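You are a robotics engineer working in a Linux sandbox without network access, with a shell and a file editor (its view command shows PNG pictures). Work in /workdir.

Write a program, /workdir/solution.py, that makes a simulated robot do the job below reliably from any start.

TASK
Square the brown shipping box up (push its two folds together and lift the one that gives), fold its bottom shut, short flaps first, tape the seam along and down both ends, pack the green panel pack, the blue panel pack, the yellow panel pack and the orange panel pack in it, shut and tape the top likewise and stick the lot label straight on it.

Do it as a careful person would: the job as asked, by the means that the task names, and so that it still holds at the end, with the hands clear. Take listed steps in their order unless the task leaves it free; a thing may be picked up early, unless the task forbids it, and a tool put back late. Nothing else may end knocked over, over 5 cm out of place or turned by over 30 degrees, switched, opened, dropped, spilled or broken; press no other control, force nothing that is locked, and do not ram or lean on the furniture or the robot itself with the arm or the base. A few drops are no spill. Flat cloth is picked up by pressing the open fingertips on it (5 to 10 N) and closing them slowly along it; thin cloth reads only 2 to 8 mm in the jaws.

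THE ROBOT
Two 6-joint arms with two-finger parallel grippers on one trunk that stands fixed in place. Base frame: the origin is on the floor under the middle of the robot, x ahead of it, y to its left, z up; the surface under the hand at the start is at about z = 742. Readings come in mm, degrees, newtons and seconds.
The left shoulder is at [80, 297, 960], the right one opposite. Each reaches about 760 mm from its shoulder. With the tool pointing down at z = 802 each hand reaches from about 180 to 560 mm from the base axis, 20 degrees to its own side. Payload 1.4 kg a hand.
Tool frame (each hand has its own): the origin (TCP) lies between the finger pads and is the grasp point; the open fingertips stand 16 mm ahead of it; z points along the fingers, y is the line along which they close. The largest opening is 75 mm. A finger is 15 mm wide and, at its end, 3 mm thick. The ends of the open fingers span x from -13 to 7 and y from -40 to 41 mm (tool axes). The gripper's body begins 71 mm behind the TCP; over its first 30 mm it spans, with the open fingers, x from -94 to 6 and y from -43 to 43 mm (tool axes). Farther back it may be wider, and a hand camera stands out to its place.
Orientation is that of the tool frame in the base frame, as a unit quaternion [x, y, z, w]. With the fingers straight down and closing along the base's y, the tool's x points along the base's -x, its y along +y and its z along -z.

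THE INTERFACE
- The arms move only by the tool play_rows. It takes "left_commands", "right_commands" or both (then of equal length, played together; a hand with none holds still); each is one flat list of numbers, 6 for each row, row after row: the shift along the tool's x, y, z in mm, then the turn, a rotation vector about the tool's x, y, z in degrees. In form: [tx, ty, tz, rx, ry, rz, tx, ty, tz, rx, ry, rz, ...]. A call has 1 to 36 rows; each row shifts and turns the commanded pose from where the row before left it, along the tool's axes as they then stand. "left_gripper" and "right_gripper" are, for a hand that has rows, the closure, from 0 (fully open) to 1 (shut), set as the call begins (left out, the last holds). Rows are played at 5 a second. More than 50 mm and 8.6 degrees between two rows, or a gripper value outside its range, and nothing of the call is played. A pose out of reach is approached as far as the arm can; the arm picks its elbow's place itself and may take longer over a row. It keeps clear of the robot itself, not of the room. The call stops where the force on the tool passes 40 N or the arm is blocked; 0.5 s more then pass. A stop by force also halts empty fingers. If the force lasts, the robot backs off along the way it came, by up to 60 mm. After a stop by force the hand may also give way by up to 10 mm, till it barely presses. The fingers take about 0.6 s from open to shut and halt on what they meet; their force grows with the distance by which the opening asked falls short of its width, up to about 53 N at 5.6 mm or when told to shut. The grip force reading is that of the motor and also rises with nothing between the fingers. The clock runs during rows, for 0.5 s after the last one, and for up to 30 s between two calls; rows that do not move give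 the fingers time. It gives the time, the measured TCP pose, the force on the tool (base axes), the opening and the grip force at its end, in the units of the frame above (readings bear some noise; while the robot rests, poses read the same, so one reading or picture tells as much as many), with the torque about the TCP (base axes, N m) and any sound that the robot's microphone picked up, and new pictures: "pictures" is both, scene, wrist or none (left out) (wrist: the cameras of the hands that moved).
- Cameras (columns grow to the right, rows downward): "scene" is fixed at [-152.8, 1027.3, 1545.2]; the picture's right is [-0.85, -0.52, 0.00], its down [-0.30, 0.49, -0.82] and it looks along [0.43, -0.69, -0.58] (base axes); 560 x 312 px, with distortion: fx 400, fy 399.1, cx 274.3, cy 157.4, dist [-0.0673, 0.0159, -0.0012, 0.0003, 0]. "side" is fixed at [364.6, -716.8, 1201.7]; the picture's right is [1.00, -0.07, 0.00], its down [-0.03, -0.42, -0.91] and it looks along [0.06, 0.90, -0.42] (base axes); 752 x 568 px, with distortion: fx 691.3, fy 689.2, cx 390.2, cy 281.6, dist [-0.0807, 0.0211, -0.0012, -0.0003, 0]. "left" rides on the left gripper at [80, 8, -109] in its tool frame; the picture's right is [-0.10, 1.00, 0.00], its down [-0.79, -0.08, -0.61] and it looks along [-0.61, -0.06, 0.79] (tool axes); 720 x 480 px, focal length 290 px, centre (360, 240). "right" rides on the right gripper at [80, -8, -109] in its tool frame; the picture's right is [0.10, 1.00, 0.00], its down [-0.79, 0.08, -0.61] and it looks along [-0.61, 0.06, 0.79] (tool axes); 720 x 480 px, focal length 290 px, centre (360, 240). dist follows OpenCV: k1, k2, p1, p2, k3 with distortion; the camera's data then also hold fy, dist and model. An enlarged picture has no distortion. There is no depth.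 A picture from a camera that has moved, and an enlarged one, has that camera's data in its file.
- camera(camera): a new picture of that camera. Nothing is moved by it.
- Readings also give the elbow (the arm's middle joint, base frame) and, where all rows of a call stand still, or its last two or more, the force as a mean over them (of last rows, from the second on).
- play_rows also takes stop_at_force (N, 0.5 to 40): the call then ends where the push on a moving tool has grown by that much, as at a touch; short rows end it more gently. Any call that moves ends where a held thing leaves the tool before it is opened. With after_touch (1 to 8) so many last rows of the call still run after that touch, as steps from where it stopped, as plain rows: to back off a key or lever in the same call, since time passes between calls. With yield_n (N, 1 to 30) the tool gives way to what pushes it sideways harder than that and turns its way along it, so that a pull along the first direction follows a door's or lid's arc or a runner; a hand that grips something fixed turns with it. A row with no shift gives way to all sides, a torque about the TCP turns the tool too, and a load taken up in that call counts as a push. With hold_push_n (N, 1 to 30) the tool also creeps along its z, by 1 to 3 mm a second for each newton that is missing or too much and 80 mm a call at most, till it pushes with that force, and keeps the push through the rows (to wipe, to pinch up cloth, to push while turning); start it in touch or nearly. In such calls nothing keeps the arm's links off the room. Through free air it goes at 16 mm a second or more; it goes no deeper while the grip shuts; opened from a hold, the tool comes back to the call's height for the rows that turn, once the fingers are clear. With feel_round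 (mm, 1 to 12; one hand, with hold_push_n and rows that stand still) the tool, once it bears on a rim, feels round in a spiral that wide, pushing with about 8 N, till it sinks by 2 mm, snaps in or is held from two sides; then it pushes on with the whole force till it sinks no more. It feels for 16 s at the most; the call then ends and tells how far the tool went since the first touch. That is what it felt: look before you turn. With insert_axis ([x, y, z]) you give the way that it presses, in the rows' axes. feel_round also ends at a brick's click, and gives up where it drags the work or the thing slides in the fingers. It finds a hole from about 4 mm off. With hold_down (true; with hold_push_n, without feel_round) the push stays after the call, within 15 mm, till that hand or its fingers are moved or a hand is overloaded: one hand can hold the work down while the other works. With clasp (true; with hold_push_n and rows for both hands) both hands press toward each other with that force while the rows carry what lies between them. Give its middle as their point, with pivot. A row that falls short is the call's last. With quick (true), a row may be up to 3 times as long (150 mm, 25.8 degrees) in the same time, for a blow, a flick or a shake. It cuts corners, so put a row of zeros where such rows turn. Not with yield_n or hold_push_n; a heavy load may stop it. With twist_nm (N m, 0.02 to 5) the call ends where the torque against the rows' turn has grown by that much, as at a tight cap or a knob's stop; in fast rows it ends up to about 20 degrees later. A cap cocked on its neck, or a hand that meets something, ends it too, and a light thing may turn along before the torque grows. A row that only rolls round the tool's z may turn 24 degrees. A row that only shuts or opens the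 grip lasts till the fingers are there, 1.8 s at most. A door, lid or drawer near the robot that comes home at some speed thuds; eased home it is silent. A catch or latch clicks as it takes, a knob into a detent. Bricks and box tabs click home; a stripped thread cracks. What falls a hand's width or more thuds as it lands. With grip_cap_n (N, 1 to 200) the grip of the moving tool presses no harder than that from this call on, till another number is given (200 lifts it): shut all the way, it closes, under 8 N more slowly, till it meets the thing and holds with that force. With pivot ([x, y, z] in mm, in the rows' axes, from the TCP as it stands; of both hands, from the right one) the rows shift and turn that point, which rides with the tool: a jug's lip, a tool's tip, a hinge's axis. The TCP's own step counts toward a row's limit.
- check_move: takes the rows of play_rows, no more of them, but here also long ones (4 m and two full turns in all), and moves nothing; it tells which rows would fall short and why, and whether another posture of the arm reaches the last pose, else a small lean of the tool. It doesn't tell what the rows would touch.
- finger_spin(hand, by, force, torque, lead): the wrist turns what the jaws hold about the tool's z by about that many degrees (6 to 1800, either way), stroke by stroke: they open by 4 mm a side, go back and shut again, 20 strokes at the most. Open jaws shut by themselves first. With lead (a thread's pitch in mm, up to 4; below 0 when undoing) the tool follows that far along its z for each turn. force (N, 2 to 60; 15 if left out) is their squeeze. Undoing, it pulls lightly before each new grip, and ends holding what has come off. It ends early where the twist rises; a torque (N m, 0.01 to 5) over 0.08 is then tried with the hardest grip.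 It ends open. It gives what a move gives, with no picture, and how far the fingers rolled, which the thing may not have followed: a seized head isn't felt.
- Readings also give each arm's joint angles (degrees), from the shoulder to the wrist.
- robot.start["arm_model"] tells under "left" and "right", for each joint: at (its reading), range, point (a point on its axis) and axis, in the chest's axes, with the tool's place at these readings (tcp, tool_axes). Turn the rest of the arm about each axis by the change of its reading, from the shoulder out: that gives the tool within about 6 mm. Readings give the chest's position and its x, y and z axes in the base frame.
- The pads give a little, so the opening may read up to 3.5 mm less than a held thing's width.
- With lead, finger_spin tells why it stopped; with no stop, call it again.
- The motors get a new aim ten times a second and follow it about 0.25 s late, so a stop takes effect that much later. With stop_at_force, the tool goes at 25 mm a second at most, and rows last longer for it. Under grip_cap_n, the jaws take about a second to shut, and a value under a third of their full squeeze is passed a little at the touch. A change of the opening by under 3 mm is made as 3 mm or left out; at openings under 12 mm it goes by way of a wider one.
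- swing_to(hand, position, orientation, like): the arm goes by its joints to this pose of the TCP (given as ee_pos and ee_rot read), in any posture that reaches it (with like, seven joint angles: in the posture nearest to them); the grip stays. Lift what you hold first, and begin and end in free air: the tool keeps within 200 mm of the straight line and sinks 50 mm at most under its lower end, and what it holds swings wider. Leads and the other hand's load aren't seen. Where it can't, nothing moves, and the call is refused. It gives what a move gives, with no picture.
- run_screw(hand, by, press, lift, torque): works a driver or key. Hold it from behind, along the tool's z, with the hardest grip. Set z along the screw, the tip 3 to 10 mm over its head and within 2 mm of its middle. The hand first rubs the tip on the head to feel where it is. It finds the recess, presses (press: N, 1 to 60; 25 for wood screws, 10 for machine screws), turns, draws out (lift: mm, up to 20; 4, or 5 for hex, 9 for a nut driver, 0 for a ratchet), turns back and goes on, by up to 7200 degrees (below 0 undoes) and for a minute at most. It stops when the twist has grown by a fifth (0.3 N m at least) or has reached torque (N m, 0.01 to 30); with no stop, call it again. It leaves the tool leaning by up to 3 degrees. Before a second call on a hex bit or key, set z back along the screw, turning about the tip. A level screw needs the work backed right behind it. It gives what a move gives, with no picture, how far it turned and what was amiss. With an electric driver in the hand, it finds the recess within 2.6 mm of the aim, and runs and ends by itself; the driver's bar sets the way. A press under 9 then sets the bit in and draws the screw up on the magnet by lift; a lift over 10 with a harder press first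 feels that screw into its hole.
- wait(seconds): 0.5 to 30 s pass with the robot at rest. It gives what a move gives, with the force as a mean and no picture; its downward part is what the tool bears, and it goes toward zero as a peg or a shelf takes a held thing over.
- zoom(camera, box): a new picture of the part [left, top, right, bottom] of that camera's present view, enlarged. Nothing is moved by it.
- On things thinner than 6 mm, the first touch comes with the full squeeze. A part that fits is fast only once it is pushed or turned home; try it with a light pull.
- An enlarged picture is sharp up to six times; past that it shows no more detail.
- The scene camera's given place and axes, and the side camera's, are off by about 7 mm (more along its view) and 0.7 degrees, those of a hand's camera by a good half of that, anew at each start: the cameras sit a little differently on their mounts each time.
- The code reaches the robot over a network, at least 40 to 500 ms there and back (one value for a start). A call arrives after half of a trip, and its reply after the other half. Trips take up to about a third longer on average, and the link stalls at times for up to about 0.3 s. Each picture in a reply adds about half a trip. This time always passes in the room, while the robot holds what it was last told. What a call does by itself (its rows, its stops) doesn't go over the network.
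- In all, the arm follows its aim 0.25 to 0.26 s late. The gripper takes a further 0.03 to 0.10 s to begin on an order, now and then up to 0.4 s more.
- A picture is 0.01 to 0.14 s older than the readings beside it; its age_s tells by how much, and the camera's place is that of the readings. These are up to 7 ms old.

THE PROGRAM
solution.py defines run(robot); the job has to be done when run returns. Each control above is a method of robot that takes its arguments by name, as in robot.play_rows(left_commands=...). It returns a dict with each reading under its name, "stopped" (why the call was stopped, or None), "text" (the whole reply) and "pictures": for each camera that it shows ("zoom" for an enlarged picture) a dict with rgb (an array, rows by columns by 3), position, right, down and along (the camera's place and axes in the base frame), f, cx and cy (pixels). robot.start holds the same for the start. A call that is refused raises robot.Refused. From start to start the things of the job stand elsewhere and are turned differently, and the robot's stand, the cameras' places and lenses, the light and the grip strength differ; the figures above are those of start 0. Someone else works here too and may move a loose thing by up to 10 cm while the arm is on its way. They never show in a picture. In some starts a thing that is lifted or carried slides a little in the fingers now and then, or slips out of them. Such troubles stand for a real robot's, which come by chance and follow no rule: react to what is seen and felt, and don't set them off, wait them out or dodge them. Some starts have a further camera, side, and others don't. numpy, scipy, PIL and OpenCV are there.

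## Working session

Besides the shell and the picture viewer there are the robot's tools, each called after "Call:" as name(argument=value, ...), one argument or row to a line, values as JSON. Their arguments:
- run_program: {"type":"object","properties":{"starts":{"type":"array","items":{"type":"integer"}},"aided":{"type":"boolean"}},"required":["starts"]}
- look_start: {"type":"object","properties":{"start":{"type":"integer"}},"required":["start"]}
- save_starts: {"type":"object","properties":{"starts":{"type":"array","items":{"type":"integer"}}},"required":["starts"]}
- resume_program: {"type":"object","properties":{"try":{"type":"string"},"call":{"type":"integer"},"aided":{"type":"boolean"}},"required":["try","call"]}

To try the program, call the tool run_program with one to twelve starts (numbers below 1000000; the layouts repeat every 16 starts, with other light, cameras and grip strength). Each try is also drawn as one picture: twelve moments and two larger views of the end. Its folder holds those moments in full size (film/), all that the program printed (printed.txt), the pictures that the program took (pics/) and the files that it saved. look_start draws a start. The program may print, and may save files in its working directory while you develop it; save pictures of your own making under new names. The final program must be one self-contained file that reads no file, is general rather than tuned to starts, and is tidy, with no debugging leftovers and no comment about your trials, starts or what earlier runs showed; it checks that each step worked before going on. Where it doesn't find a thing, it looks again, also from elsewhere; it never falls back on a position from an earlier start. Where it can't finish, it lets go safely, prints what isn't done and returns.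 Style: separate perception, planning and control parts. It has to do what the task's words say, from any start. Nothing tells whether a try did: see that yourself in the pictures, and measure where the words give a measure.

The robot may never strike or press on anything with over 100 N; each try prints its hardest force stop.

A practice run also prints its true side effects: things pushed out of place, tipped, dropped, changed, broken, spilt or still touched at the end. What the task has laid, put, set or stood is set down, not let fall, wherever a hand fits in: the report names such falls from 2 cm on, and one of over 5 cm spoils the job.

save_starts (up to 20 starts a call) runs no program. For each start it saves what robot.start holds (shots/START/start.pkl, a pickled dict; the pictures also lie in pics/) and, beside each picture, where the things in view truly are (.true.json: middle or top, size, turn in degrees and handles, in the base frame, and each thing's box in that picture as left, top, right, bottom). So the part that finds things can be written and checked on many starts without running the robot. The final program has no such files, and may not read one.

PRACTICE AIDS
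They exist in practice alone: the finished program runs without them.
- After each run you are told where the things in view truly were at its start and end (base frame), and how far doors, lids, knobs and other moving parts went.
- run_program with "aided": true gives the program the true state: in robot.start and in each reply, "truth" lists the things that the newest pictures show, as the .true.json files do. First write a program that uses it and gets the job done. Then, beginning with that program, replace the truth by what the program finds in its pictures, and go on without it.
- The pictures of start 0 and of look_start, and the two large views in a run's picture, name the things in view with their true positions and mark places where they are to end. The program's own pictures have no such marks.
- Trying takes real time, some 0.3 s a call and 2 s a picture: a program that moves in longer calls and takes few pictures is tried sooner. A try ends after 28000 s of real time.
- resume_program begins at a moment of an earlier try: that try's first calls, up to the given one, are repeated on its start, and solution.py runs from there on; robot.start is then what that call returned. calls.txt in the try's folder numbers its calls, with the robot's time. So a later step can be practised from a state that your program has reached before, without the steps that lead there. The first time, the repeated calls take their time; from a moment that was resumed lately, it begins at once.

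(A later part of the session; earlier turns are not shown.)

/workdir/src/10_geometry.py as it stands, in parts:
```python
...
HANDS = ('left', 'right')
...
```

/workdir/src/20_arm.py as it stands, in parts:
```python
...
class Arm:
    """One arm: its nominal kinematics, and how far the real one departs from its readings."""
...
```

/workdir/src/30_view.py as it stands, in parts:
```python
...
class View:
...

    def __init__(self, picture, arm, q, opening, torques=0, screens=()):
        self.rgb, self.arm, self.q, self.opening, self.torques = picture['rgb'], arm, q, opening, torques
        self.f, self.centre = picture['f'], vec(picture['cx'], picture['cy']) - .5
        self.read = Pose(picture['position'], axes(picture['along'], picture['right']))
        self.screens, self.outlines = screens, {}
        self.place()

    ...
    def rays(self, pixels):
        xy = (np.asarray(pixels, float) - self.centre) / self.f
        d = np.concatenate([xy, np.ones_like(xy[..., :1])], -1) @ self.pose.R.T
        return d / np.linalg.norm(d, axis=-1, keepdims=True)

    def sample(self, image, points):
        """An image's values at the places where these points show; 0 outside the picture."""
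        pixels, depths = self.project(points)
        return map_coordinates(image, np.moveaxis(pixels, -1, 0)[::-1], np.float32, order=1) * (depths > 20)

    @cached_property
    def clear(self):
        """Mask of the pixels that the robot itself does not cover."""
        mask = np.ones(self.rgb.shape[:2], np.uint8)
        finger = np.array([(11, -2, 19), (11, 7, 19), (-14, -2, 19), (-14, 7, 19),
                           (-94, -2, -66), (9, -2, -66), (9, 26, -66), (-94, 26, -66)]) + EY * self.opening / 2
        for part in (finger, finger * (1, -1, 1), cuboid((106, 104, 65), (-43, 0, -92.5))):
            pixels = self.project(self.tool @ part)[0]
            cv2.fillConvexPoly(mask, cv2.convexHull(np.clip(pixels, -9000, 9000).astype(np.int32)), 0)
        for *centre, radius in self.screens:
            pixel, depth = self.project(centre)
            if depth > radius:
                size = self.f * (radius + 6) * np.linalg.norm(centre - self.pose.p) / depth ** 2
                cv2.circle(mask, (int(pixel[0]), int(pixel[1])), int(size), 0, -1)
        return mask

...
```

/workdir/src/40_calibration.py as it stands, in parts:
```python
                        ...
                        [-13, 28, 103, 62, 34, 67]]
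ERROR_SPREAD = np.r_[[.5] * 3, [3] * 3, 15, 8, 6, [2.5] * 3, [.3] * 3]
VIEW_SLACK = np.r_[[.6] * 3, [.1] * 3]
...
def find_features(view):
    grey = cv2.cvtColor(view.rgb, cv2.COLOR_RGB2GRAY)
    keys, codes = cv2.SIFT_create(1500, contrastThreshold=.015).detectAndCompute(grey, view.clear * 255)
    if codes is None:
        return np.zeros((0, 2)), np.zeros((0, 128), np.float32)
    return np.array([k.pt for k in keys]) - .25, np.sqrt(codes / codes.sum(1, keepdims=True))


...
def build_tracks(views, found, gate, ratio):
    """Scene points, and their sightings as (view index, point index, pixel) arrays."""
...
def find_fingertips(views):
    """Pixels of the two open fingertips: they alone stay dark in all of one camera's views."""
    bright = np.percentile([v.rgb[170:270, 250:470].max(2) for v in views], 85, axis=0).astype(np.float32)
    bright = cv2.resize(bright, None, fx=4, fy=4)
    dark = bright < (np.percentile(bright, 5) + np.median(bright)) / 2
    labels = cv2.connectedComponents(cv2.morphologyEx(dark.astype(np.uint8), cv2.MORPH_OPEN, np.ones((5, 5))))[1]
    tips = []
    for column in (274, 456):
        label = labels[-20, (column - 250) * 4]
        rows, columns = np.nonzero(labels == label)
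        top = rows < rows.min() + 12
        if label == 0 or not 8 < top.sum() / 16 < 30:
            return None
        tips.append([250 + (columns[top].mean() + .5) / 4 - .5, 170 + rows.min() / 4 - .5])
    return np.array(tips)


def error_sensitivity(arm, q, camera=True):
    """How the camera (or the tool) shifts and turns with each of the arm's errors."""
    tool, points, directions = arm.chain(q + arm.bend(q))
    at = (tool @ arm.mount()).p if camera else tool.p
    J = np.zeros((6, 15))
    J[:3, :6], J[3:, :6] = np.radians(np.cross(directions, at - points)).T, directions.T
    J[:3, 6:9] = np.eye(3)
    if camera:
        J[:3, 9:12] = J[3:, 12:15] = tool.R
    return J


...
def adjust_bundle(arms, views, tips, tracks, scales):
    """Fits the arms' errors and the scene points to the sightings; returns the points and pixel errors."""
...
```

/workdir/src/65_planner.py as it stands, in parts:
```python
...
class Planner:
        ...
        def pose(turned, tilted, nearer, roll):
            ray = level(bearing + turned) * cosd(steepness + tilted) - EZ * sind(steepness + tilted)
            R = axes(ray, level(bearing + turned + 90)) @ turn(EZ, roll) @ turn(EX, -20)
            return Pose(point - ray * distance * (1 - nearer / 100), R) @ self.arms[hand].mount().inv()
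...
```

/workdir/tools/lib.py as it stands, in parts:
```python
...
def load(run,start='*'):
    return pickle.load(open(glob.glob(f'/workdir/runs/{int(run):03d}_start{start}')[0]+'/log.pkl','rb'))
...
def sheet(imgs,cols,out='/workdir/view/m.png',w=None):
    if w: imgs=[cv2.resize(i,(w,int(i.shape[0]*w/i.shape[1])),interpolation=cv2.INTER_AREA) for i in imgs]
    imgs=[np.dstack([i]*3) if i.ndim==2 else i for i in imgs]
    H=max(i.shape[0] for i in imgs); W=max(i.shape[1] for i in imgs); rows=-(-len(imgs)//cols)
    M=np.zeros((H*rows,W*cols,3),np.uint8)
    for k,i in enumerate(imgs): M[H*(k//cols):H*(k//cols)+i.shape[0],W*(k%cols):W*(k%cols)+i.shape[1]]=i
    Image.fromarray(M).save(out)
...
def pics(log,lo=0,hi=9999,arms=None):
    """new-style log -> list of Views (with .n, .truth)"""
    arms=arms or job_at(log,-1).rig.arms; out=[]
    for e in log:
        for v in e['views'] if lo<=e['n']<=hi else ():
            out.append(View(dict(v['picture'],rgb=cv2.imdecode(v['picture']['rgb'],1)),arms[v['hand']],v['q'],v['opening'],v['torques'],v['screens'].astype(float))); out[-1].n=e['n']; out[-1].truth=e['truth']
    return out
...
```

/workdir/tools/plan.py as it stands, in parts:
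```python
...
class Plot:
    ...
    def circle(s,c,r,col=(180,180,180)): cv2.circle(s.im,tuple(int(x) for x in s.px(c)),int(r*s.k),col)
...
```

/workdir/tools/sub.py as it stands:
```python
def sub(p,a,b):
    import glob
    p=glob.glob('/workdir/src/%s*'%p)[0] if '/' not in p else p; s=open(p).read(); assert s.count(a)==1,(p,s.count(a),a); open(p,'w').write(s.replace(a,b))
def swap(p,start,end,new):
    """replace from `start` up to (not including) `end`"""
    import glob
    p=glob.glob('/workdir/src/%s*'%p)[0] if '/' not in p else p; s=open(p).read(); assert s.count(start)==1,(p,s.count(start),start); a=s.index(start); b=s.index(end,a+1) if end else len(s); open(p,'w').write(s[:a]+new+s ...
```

View /workdir/view/m.png

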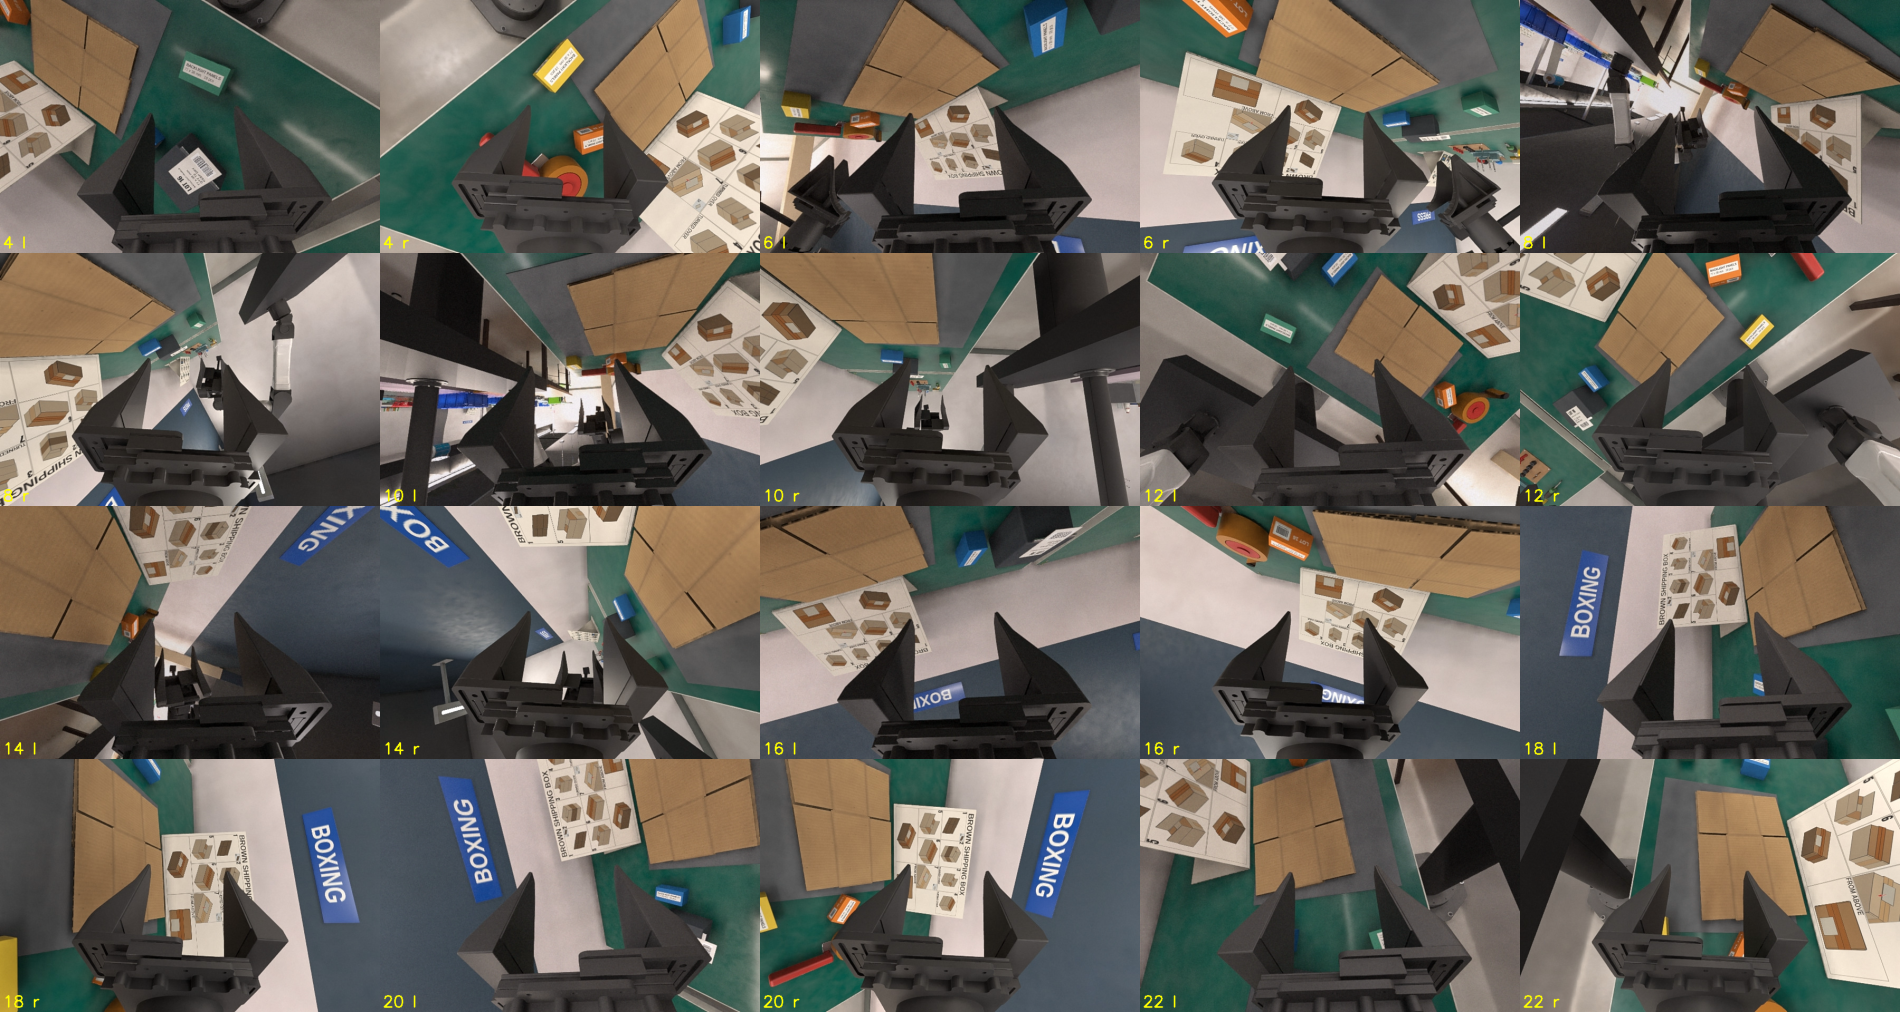

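```bash
cd /workdir && python3 - <<'E'
exec(open('tools/sub.py').read())
swap('30',"        for *centre, radius in self.screens:","    @cached_property\n    def tints",'''        offsets = self.screens[:, :3] - self.pose.p
        tangents = np.sqrt(np.maximum((offsets ** 2).sum(1) - (self.screens[:, 3] + 8) ** 2, 0))
        pixels = np.dstack(np.meshgrid(np.arange(3, mask.shape[1], 6), np.arange(3, mask.shape[0], 6)))
        return mask * cv2.resize((self.rays(pixels) @ offsets.T < tangents).all(2).astype(np.uint8), mask.shape[::-1])

''')
sub('30','opening, torques=0, screens=()):','opening, torques, screens):')
exec(open('tools/lib.py').read())
ims=[]
for st in (25,26,27,28,29,30,31,32):
    L=load(61,st); E={h:[] for h in HANDS}
    for lo,hi in ((0,22),(23,45),(46,68))[:3 if len(L)<70 else 1]:
        arms={h:Arm(h) for h in HANDS}; V=pics(L,lo,hi,arms)
        found=[find_features(v) for v in V]
        tips={h:find_fingertips([v for v in V if v.arm.hand==h]) for h in HANDS}
        adjust_bundle(arms,V,tips,build_tracks(V,found,.25,.75),(30,20,10,5,3,2,1.5,1,1))
        tr=build_tracks(V,found,.012,.85); P,err=adjust_bundle(arms,V,tips,tr,(3,2,1,.7,.5,.5,.5,.5))
        pv=np.bincount(tr[1],err<1.5,len(V)).astype(int)
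        if lo==0: print(st,len(P),pv[::2],pv[1::2],[t is not None for t in tips.values()])
        for h in HANDS: E[h].append(arms[h].errors)
    for h in HANDS:
        print('   ',h[0],E[h][0][:12],'spread',np.ptp(E[h],axis=0)[:12])
        b=np.percentile([v.rgb[150:290,230:490].max(2) for v in V if v.arm.hand==h],85,axis=0).astype(np.uint8); b=cv2.resize(np.dstack([b]*3),None,fx=1.8,fy=1.8)
        for t in (tips[h] if tips[h] is not None else []): cv2.circle(b,tuple(((t-(230,150))*1.8).astype(int).tolist()),2,(255,0,0),-1)
        ims.append(b)
sheet(ims,4)
E
```

```text
25 620 [176 150 132  91 112  86 127 181 192 154] [ 69  63  62  71  77  83  53 130 128  81] [True, True]
    l [ 0.2 -0.1  0.2 -0.7  0.6 -3.8 -2.3 -0.3  2.8  4.7 -2.4 -4.3] spread [0.1 0.2 0.1 0.1 0.  0.1 0.6 1.  0.4 0.3 0.1 0.2]
    r [ 0.1 -0.1 -0.3  4.2 -0.5 -0.6 16.2  1.6 -2.   1.6  2.7 -1.4] spread [0.1 0.2 0.2 0.  0.1 0.2 1.  0.6 0.6 0.3 0.  0.4]
26 388 [ 67  38  59  38  26  53  37 118 141  49] [ 67  46  47  44  50  68  59 136 139  54] [True, False]
    l [ 0.1  0.4  0.3  5.9  0.8  0.4 24.4 -4.4 -1.5  1.2 -0.9  1.9] spread [0.1 0.2 0.1 0.  0.  0.1 0.6 1.  0.5 0.4 0.  0.6]
    r [-0.   0.1  0.5 -0.3 -1.   3.7  2.5 -7.2  4.5 -9.8  1.5  4.3] spread [0.1 0.1 0.1 0.1 0.  0.1 0.4 1.1 0.6 0.5 0.4 0.5]
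27 415 [ 77  75  63  29  48  20  92 122 154  67] [ 60  79  26  52  44  72  55 139 104  45] [True, False]
    l [ 0.5  0.1  0.3 -0.2  2.5 -0.2  1.8 -4.3  3.  -1.2 -3.  -0.1] spread [0.1 0.1 0.1 0.  0.1 0.1 0.1 1.4 0.3 0.1 0.1 0.6]
    r [ 0.4 -0.   0.1 -2.1  1.1  1.1 -6.1 -1.7  2.7 -1.3  2.2  1. ] spread [0.1 0.2 0.1 0.  0.  0.  0.2 1.3 0.8 0.4 0.6 0.5]
28 617 [ 83 115  70  74  93 118 104 194 209  86] [126  80  78  52  81  51 115 137 195  84] [True, True]
    l [ 0.1 -0.1  0.2 -1.3  0.8  0.7 -3.9  0.3  2.3 -2.7 -3.9  6.6] spread [0.1 0.2 0.2 0.2 0.1 0.1 0.8 1.2 0.7 0.1 0.1 0.1]
    r [ 0.1 -0.1  0.2  0.3  0.5  2.5  2.9  0.1  1.6  4.4  2.3 -5.3] spread [0.1 0.1 0.1 0.1 0.1 0.2 0.4 1.1 0.2 0.6 0.1 0.5]
29 550 [149  73  92  64  78  79  85 136 182 101] [ 85  92  75  75  87  95  71 149 137  86] [True, True]
    l [-0.3  0.   0.1 -2.4 -2.1 -5.3 -5.6  0.2  1.5  1.1 -5.1 -3.2] spread [0. 0. 0. 0. 0. 0. 0. 0. 0. 0. 0. 0.]
    r [-0.2  0.1  0.1 -2.4  1.3 -2.5 -8.1  4.5  4.6 -2.9  0.1 -2.7] spread [0. 0. 0. 0. 0. 0. 0. 0. 0. 0. 0. 0.]
30 564 [107 106  84 110  81 166  87 238 214 117] [ 93  72  62  34  40  24  73 100 117  69] [True, True]
    l [-0.2  0.1  0.1  2.9 -1.4 -0.7 15.6 -2.3 -2.2  8.1 -5.9 -2.3] spread [0.  0.  0.1 0.1 0.  0.1 0.3 0.3 0.2 0.3 0.1 0.3]
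    r [ -0.   -0.2   0.8  -4.6   0.8  -2.6 -14.9  -0.8   7.    5.8  -1.   -6.7] spread [0.  0.2 0.1 0.  0.  0.1 0.3 0.2 0.7 0.2 0.1 0.2]
31 651 [140  95  82  89  75 109  80 199 221  95] [100  85 108 103  67  73  93 131 178  89] [True, True]
    l [-0.3  0.1 -0.3  1.6 -0.3  3.   5.9  0.5 -0.  -5.2 -1.6  7.8] spread [0. 0. 0. 0. 0. 0. 0. 0. 0. 0. 0. 0.]
    r [-0.3 -0.2  0.4 -2.3 -1.5  1.3 -5.  -5.2  2.9 -5.7 -1.5  2.4] spread [0. 0. 0. 0. 0. 0. 0. 0. 0. 0. 0. 0.]
32 595 [77 63 58 34 43 26 68 87 87 57] [109 140 101 148 127 177 122 232 218 124] [True, True]
    l [  0.5  -0.4   0.2  -4.8   1.4  -4.4 -17.3   0.3   4.4  -3.5  -0.1  -0.4] spread [0. 0. 0. 0. 0. 0. 0. 0. 0. 0. 0. 0.]
    r [ 0.5 -0.1 -0.3  3.   1.7 -2.  10.3  7.4 -2.2 -4.3  1.8  1. ] spread [0. 0. 0. 0. 0. 0. 0. 0. 0. 0. 0. 0.]
```

View /workdir/view/m.png

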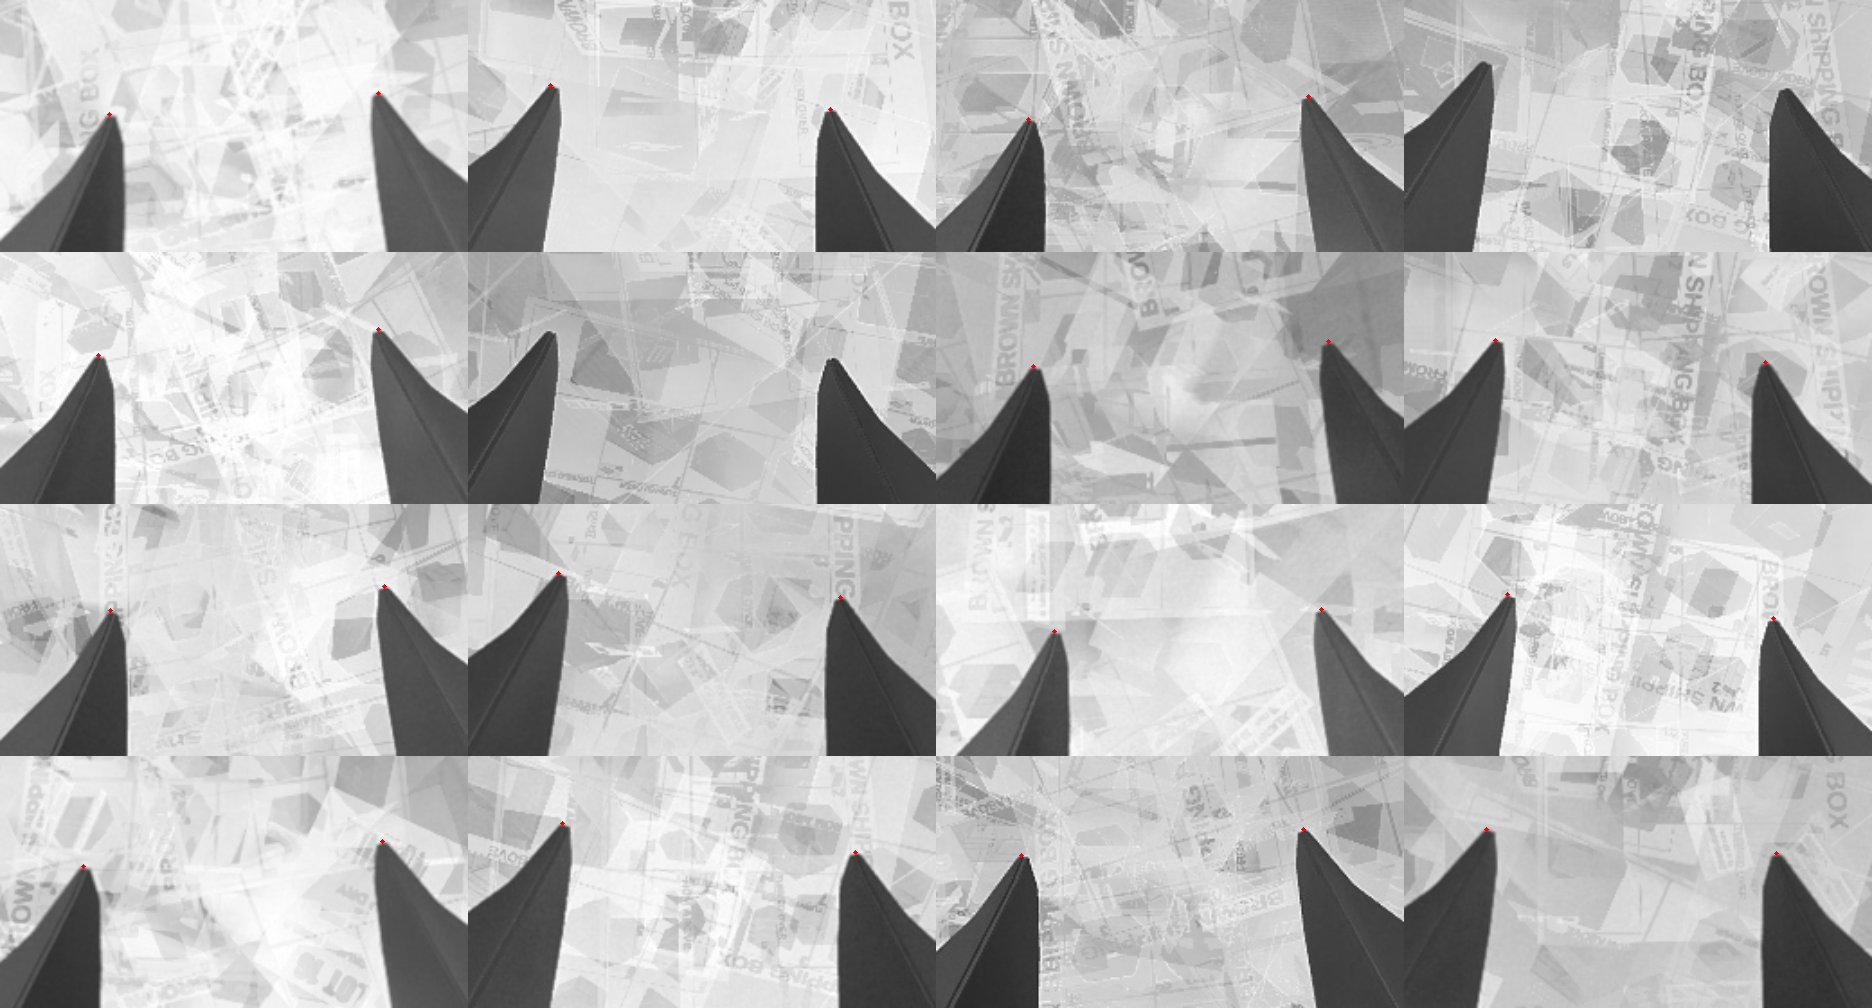

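```bash
cd /workdir && python3 - <<'E'
exec(open('tools/sub.py').read())
swap('40','    bright = np.percentile(','def error_sensitivity','''    bright = np.percentile([v.rgb[150:280, 240:480].max(2) for v in views], 85, axis=0).astype(np.float32)
    bright = cv2.resize(bright, None, fx=4, fy=4)
    dark = bright < (np.percentile(bright, 4) + np.median(bright)) / 2
    labels = cv2.connectedComponents(cv2.morphologyEx(dark.astype(np.uint8), cv2.MORPH_OPEN, np.ones((5, 5))))[1]
    tips = []
    for foot in np.split(labels[-1], 2):
        if not foot.any():
            return None
        rows, columns = np.nonzero(labels == np.bincount(foot[foot > 0]).argmax())
        top = rows < rows.min() + 12
        if np.ptp(columns[rows < rows.min() + 40]) > 80:
            return None
        tips.append([240 + (columns[top].mean() + .5) / 4 - .5, 150 + rows.min() / 4 - .5])
    return np.array(tips)


''')
sub('40','[2.5] * 3','[4] * 3')
exec(open('tools/lib.py').read())
for st in (25,26,27,28,29,30,31,32):
    L=load(61,st); arms={h:Arm(h) for h in HANDS}; V=pics(L,0,22,arms)
    print(st,[find_fingertips([v for v in V if v.arm.hand==h]) is not None for h in HANDS])
E
for s in 29 31 32; do echo == $s; tools/tr.py 61 $s 22 130 | cut -c1-200; done
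```

```text
25 [True, True]
26 [True, True]
27 [True, True]
28 [True, True]
29 [True, True]
30 [True, True]
31 [True, True]
32 [True, True]
== 29
22 44s survey>calibrate>look LR   box(308,2,744)y-82 t0 w2 B0/-0/0/0 T0/-0/0/0
38 76s survey>look_around>look R   
       see box [308.9   2.4 738.8] -82.0 [2.] share 0.84 doubt 0.3
       see tape gun [ 295.2 -478.7  767.2] -19.6 [] share 0.96 doubt 0.62
       see lot label [400.8 326.  813.6] -69.3 [] share 1.0 doubt 0.69
       see green [426.  201.8 776.5] 4.6 [] share 0.95 doubt 0.77
       see blue [296.5 290.8 779.1] 40.2 [] share 0.97 doubt 0.54
       see yellow [ 316.  -315.7  778.9] 11.3 [] share 0.99 doubt 0.68
       see orange [ 471.9 -336.6  776.5] -2.2 [] share 0.97 doubt 0.73
       see box [309.1   2.3 740.5] -82.0 [2.] share 0.79 doubt 0.29
       see tape gun [ 295.4 -479.2  769. ] -19.6 [] share 0.95 doubt 0.62
       see lot label [401.5 326.5 814.9] -69.4 [] share 1.0 doubt 0.67
       see green [427.1 202.3 777.4] 4.5 [] share 0.98 doubt 0.76
       see blue [296.5 290.9 781.1] 40.2 [] share 0.97 doubt 0.55
       see yellow [ 316.4 -316.2  780.2] 10.9 [] share 0.99 doubt 0.69
       see orange [ 472.1 -336.8  778.3] -2.3 [] share 0.96 doubt 0.72
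       need work on the box 5.82
       STEP 1 square the box up
41 87s see_box>watch_box>look LR   
       see box [305.4   2.2 741.2] -82.2 [2.2] share 0.98 doubt 0.66
       need grip the green pack 14.63
43 93s take_pack>take>look L   
       see green NOT FOUND
59 117s find>look_around>look R   
       see green [428.1 198.9 778.3] 3.2 [] share 0.96 doubt 1.93
       need grip the green pack 18.33
61 120s take_pack>take>look L   
       see green [426.5 202.3 778.7] 5.1 [] share 1.0 doubt 1.28
65 129s move_pack>take_pack>take L   
       need put the green aside 20.0
67 132s set_down>check_load>look L   
       load [-4.  0. -4.] [0. 0. 0.]
73 140s move_pack>set_down>look L   
       see green [301.7 180.3 779. ] 18.7 [] share 0.96 doubt 1.23
76 153s square>perform LR   box(444,20,744)y-93 t0 w2 B0/-0/0/0 T0/-0/0/0
77 157s square>perform LR   box(446,20,744)y-93 t0 w2 B0/-0/0/0 T0/-0/0/0
80 161s see_box>watch_box>look LR   
       see box [442.7  14.5 742. ] -92.1 [0.7] share 0.91 doubt 0.74
83 169s square>open_sleeve>shift L    stopped:stopped in row 7 (left hand): the force on the tool changed by as much
84 172s square>open_sleeve>shift R    stopped:stopped in row 8 (right hand): the force on the tool changed by as muc
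85 176s square>open_sleeve LR   box(446,20,744)y-93 t0 w2 B0/0/0/0 T0/0/0/0 stopped:stopped in row 21 (right hand): the force on the tool passed its limit
       PRINT Trying again: the left hand stopped short (stopped in row 21 (right hand): the force on the tool passed its limit at 40 N (the readings are from after the stop); the commanded pose is now
91 186s see_box>watch_box>look LR   
       see box [453.6  24.3 740.9] -92.4 [1.1] share 0.91 doubt 0.89
94 194s square>open_sleeve>shift L    stopped:stopped in row 7 (left hand): the force on the tool changed by as much
95 196s square>open_sleeve>shift R    stopped:stopped in row 7 (right hand): the force on the tool changed by as muc
101 222s square>open_sleeve R   box(446,20,744)y-93 t0 w2 B-1/-0/1/0 T-1/1/1/0
103 225s watch_box>go>travel L   box(446,20,744)y-93 t0 w2 B-1/-0/1/0 T-1/1/1/-0
106 230s see_box>watch_box>look LR   
       see box NOT FOUND
112 240s find>look_around>look L   box(450,152,764)y-98 t8 w2 B-1/-0/1/0 T-1/1/1/-0
122 254s find>look_around>look R   
       see box NOT FOUND
== 31
22 49s survey>calibrate>look LR   box(482,4,744)y-103 t0 w2 B0/-0/0/0 T?/-0/?/0
35 79s survey>look_around>travel L   box(482,4,744)y-103 t0 w2 B0/-0/0/0 T?/-0/0/0
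38 83s survey>look_around>look R   
       see box [482.3   4.  739.5] -103.1 [2.] share 0.92 doubt 0.47
       see tape gun [ 337.  -453.7  767.9] -0.0 [] share 0.96 doubt 0.88
       see lot label [378.  369.9 816. ] -74.5 [] share 1.0 doubt 1.25
       see green [309.6 184.5 781.1] 15.0 [] share 1.0 doubt 0.55
       see blue [277.7 265.6 781.6] 12.7 [] share 0.96 doubt 0.75
       see yellow [ 301.9 -321.3  779.5] 165.9 [] share 0.95 doubt 0.89
       see orange [ 608.  -292.2  778.1] 13.1 [] share 0.92 doubt 0.92
       see box [482.4   4.3 739.9] -103.1 [2.] share 0.92 doubt 0.46
       see tape gun [ 337.2 -453.8  768.3] -0.0 [] share 0.96 doubt 0.87
       see lot label [378.4 370.4 816.1] -74.5 [] share 1.0 doubt 1.27
       see green [309.6 184.5 781.8] 15.0 [] share 1.0 doubt 0.55
       see blue [277.8 265.8 782.1] 12.7 [] share 0.96 doubt 0.76
       see yellow [ 302.1 -321.4  780. ] 165.7 [] share 0.95 doubt 0.89
       see orange [ 608.5 -292.2  778.4] 13.1 [] share 0.93 doubt 0.91
       need work on the box 11.64
       STEP 1 square the box up
39 91s watch_box>go>travel L cpu5  box(482,4,744)y-103 t0 w2 B0/-0/0/0 T0/-0/0/0
41 95s see_box>watch_box>look LR   
       see box [479.8   4.6 740.9] -102.7 [1.5] share 0.99 doubt 0.78
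44 102s square>open_sleeve>shift L    stopped:stopped in row 3 (left hand): the force on the tool changed by as much
45 105s square>open_sleeve>shift R    stopped:stopped in row 8 (right hand): the force on the tool changed by as muc
48 119s square>open_sleeve R   box(482,4,744)y-103 t0 w2 B0/-0/-0/0 T0/-0/0/0
49 123s square>open_sleeve L   box(482,4,744)y-103 t0 w2 B-0/-0/0/0 T0/-0/0/0
50 127s square>open_sleeve R   box(482,4,744)y-103 t0 w2 B-0/-0/0/0 T0/-0/-0/0
51 133s square>open_sleeve R   box(482,4,744)y-103 t0 w2 B0/-0/0/0 T0/-0/0/0
53 136s watch_box>go>travel L   box(482,4,744)y-103 t0 w2 B0/0/0/0 T0/0/0/0
56 142s see_box>watch_box>look LR   
       see box NOT FOUND
62 153s find>look_around>look L   box(531,185,744)y-105 t0 w2 B0/0/0/0 T0/0/0/0
72 169s find>look_around>look R   
       see box NOT FOUND
88 196s find>look_around>look R   
       see box NOT FOUND
       
       PRINT EXC step 1 Failure('the box is not to be seen')
       PRINT ['run:2184', 'persist:1619', 'square:1846', 'see_box:1701', 'find:1686']
== 32
22 44s survey>calibrate>look LR   box(430,105,744)y-94 t0 w2 B0/-0/0/0 T0/-0/0/0
38 74s survey>look_around>look R   
       see box [431.2 108.7 741.4] -94.9 [2.] share 0.9 doubt 0.39
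       see tape gun [ 356.9 -354.7  771. ] 6.1 [] share 0.95 doubt 0.56
       see lot label [398.7 427.2 814.1] -83.5 [] share 1.0 doubt 1.2
       see green [301.5 423.2 776. ] 137.1 [] share 1.0 doubt 0.76
       see blue [337.  303.2 778.2] 27.6 [] share 1.0 doubt 0.51
       see yellow [ 320.2 -214.9  781.4] 162.4 [] share 0.92 doubt 0.7
       see orange NOT FOUND
54 99s find>look_around>look R   
       see orange [ 496.2 -194.9  779.8] 11.3 [] share 0.72 doubt 2.83
       see box [431.5 109.1 742.2] -94.8 [2.] share 0.91 doubt 0.41
       see tape gun [ 357.3 -354.8  772.1] 6.1 [] share 0.95 doubt 0.54
       see lot label [400.1 428.7 814. ] -83.5 [] share 1.0 doubt 0.98
       see green [301.7 423.4 777. ] 137.1 [] share 1.0 doubt 0.75
       see blue [337.1 303.3 779.5] 27.6 [] share 1.0 doubt 0.51
       see yellow [ 320.2 -215.   782.4] 162.5 [] share 0.91 doubt 0.7
       see orange [ 494.5 -195.7  780. ] 13.4 [] share 0.81 doubt 2.16
       need work on the box 8.62
       STEP 1 square the box up
57 108s see_box>watch_box>look LR   
       see box [427.9 106.7 742.4] -94.3 [1.2] share 0.95 doubt 0.63
59 115s turn_gun>take>look R   
       see tape gun [ 358.8 -354.5  769.5] 5.8 [] share 0.93 doubt 1.5
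63 122s make_room>turn_gun>take R   
       need put the tape gun aside 20.0
65 127s set_down>check_load>look R   
       load [15.  0.  0.] [0. 0. 0.]
71 136s turn_gun>set_down>look R   
       see tape gun [ 358.9 -338.4  769.7] -82.6 [] share 0.97 doubt 1.64
       need grip the orange pack 9.83
73 140s take_pack>take>look R   
       see orange NOT FOUND
89 163s find>look_around>look R   
       see orange [ 497.3 -195.4  779.8] 13.5 [] share 0.91 doubt 2.29
       need grip the orange pack 9.88
91 167s take_pack>take>look R   
       see orange [ 493.4 -198.8  779.7] 10.0 [] share 1.0 doubt 1.19
96 177s move_pack>take_pack>take R   
       need put the orange aside 20.0
98 180s set_down>check_load>look R   
       load [-4.  0. -4.] [0. 0. 0.]
104 189s move_pack>set_down>look R   
       see orange NOT FOUND
120 212s find>look_around>look R   
       see orange [ 539.9 -240.4  779.7] 50.6 [] share 0.9 doubt 1.34
123 220s square>open_sleeve>shift L    stopped:stopped in row 7 (left hand): the force on the tool changed by as much
124 222s square>open_sleeve>shift R    stopped:stopped in row 8 (right hand): the force on the tool changed by as muc
125 230s square>open_sleeve LR   box(437,124,778)y-95 t17 w2 B0/-0/0/0 T0/-0/0/0
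126 231s square>open_sleeve LR   box(438,126,778)y-94 t18 w2 B0/-0/0/0 T0/-0/0/0
127 233s square>open_sleeve LR   box(437,118,744)y-97 t0 w2 B0/-0/0/0 T0/-0/0/0 stopped:stopped in row 10 (left hand): the force on the tool passed its limit 
       PRINT Trying again: the left hand stopped short (stopped in row 10 (left hand): the force on the tool passed its limit at 40 N (the readings are from after the stop); the commanded pose is now 
128 235s back_off LR   box(436,117,744)y-96 t0 w2 B0/-0/0/0 T0/-0/0/0
```

```bash
cd /workdir && cat dev/e5.py dev/e6.py | cut -c1-260; grep -n "def square" -A22 old/harness1.py | cut -c1-240; cat runs/011*/printed.txt | cut -c1-200 | head -40
```

```text
def main(g):
    g.known(); B=g.flat(); O=B.p; u,v=B.R[:,0],B.R[:,1]
    Rl=turn(u,12)@lean(u,45,-v)
    R=lambda t: lean(-u,t,-v)
    g.jump(left=tip(O-u*125+EZ*100,Rl),right=tip(O+u*272+EZ*120,R(25)),grips={'left':1,'right':1})
    g.follow({'left':[tip(O-u*125+EZ*25,Rl)],'right':[tip(O+u*272+EZ*25,R(25))]})
    g.move('left',tip(O-u*125-EZ*15,Rl),step=5,stop_at_force=4)
    g.move('right',tip(O+u*272-EZ*15,R(25)),step=5,stop_at_force=4)
    print('tip z',[(g.tool(h)@(0,0,16))[2] for h in HANDS])
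    g.follow({'left':[tip(O-u*110+EZ*0,Rl)],'right':[tip(O+u*245+EZ*5,R(25))]},step=4); g.show('pinch')
    H=O+u*110+EZ*3
    def arc(a,r=135,s=0): return tip(H+u*s+r*(u*cosd(a)+EZ*sind(a)),R(25+min(a,90)/6))
    g.move('right',*[arc(x) for x in np.arange(2.5,80.1,2.5)]); g.cam(); g.show(80); g.state()
    S=100
    g.follow({'left':[tip(O+u*(S-110)+EZ*3,Rl)],'right':[arc(80,135,S)]},step=8); g.cam(); g.show('shift'); g.state()
    g.move('right',*[arc(x,135,S) for x in np.arange(82.5,105.1,2.5)],arc(105,125,S)); g.cam(); g.state()
    g.shift('left',-u*25+EZ*10,step=6); g.jump(left=Pose((330,330,900),turn(u,12)@DOWN))
    g.move('right',*[arc(x,125,S) for x in np.arange(108,147.1,3)]); g.cam(); g.show(147); g.state()
    g.move('right',*[arc(x,140,S) for x in np.arange(144,100,-4)]); g.cam(); g.show('back'); g.state()
    g.shift('right',u*50+EZ*30); g.cam(); g.state('free')
    B=g.flat(); u,v=B.R[:,0],B.R[:,1]; C=B.p+EZ*77
    g.jump(left=clasp('left',C+EZ*40,v,125,half=150),right=clasp('right',C+EZ*40,v,125,half=150),grips={'left':0,'right':0})
    g.follow(both(lambda h:[clasp(h,C,v,125,half=125)])); g.cam(); g.state()
    g.follow(both(lambda h:[clasp(h,C,v,125,half=98)]),step=4); g.cam(); g.show('clasp'); g.state()
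    C2=vec(400,0,905)
    g.follow(both(lambda h:[clasp(h,C+EZ*25,v,125,half=98),clasp(h,C2,EX,135,half=98)]),step=12); g.cam(); g.show('lift'); g.state()
    g.follow(both(lambda h:[clasp(h,C2,EX,p,half=98) for p in range(140,216,5)]),step=12); g.cam(); g.show('roll'); g.state()
    g.follow(both(lambda h:[clasp(h,C2-EZ*39,EX,215,half=98)]),step=6); g.cam(); g.show('down'); g.state()
    g.follow(both(lambda h:[clasp(h,C2-EZ*39,EX,215,half=135)]),step=6); g.cam(); g.cam('scene'); g.show('free'); g.state()
def main(g):
    B=g.flat(); O=B.p; u,v=B.R[:,0],B.R[:,1]
    R=lean(-u,40,-v); H=O+u*110+EZ*3
    def arc(a,r): return tip(H+r*(u*cosd(a)+EZ*sind(a)),R)
    g.shift('right',-EZ*15+u*8,step=4); g.cam(); g.show('more'); g.state()
    g.robot.wait(seconds=4); g.cam(); g.state()
    g.move('right',arc(135,150),*[arc(x,165) for x in np.arange(130,104,-5)],arc(100,185),step=8); g.cam(); g.show('back'); g.state()
    g.shift('right',u*60+EZ*20); g.cam(); g.state('free')
    B=g.flat(); u,v=B.R[:,0],B.R[:,1]; C=B.p+EZ*77
    tube=Block(flat_pose(C,heading(u)),(245,255,158))
    for h in HANDS: g.travel(h,clasp(h,C+EZ*10,v,128,half=150),g.blocks()+[tube],grip=0)
    g.follow(both(lambda h:[clasp(h,C,v,128,half=125)])); g.cam(); g.state()
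    g.follow(both(lambda h:[clasp(h,C,v,128,half=98)]),step=4); g.cam(); g.show('clasp'); g.state()
    C2=vec(380,0,905)
    g.follow(both(lambda h:[clasp(h,C+EZ*25,v,128,half=98),clasp(h,C2,EX,138,half=98)]),step=12); g.cam(); g.show('lift'); g.state()
    g.follow(both(lambda h:[clasp(h,C2,EX,p,half=98) for p in range(143,219,5)]),step=12); g.cam(); g.show('roll'); g.state()
    g.follow(both(lambda h:[clasp(h,C2-EZ*39,EX,218,half=98)]),step=6); g.cam(); g.show('down'); g.state()
    g.follow(both(lambda h:[clasp(h,C2-EZ*39,EX,218,half=112),clasp(h,C2-EZ*39,EX,205,half=135)]),step=6); g.cam(); g.cam('scene'); g.show('free'); g.state()
[17] t=33.0 more | l [332.1 327.1 899.9] lag[-2.   3.   0.2] F[ 0.4 -0.1 -0.1] w0.0 | r [428.2  -0.6 858.2] lag[ -7.  -17.5 -47.8] F[-1.3 -4.8 12.7] w0.0
   [17]  bB0 fB0 lB-0 rB0 bT0 fT0 lT-0 rT0 bw45 lw102 rw135 [428.0, 17.0, 744.0] -95.0 0
   [19]  bB0 fB0 lB-0 rB0 bT0 fT0 lT-0 rT0 bw45 lw102 rw135 [428.0, 17.0, 744.0] -95.0 0
[21] t=43.8 back | l [332.1 327.1 899.9] lag[-2.   3.   0.2] F[ 0.5 -0.1 -0.3] w0.0 | r [418.4 -70.3 933.5] lag[ 1.9 -1.5  5.9] F[ 1.5  0.6 -1.1] w0.0
   [21]  bB0 fB0 lB-0 rB0 bT0 fT0 lT-0 rT0 bw88 lw92 rw92 [426.0, 37.0, 744.0] -95.0 0
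   [23] free bB0 fB0 lB-0 rB0 bT0 fT0 lT-0 rT0 bw88 lw92 rw92 [426.0, 37.0, 744.0] -95.0 0
   [27]  bB0 fB0 lB-0 rB0 bT0 fT0 lT-0 rT0 bw88 lw92 rw92 [426.0, 37.0, 744.0] -95.0 0
[29] t=60.1 clasp | l [445.2 165.8 818.2] lag[ -8.5 -12.4   0.4] F[ 1.6  4.8 -1.7] w75.0 | r [418.4 -91.8 812.1] lag[-2.1 12.4  6.5] F[ 0.1 -3.7 -1. ] w74.8
   [29]  bB0 fB0 lB-0 rB0 bT0 fT0 lT-0 rT0 bw90 lw90 rw90 [427.0, 39.0, 744.0] -96.0 0
[31] t=63.5 lift | l [389.9 123.3 906. ] lag[-9.5 -6.4 -1.5] F[1.3 2.  0.6] w74.9 | r [ 378.7 -126.2  890.9] lag[ 1.7  9.3 13.6] F[-0.4 -2.  -2.9] w74.9
   [31]  bB0 fB0 lB-0 rB0 bT0 fT0 lT-0 rT0 bw112 lw68 rw68 [409.0, 36.0, 751.0] -94.0 4
  UNREACH left 15 16 [385.6 123.2 918.3] [  7.3  45.5  76.1  88.7  24.4 -72. ] -0.7
[33] t=67.5 roll | l [377.5 119.2 902.4] lag[ 2.1 -2.4  2. ] F[-2.  -0.5  0.6] w75.0 | r [ 378.3 -116.9  902. ] lag[1.3 0.1 2.5] F[-2.7  0.3  0.4] w74.8
   [33]  bB-0 fB0 lB-0 rB0 bT1 fT3 lT-1 rT1 bw122 lw58 rw58 [230.0, 75.0, 817.0] -76.0 30
[35] t=69.8 down | l [379.  117.3 867.1] lag[ 0.6 -0.4 -1.6] F[-4.1 -1.3  1. ] w75.0 | r [ 380.  -116.   869.3] lag[-0.4 -0.8 -3.8] F[ 1.6 -0.2  1.3] w74.8
   [35]  bB-0 fB0 lB-0 rB0 bT1 fT3 lT-1 rT1 bw133 lw47 rw47 [229.0, 76.0, 818.0] -75.0 30
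[38] t=72.2 free | l [377.8 150.7 864.1] lag[1.9 3.2 1.4] F[-3.4 -1.7  1. ] w75.0 | r [ 378.5 -151.3  864.9] lag[ 1.3 -2.6  0.5] F[ 0.7 -1.1  0.6] w74.8
   [38]  bB-0 fB0 lB-0 rB0 bT1 fT3 lT-1 rT1 bw134 lw46 rw46 [234.0, 76.0, 828.0] -78.0 33
```

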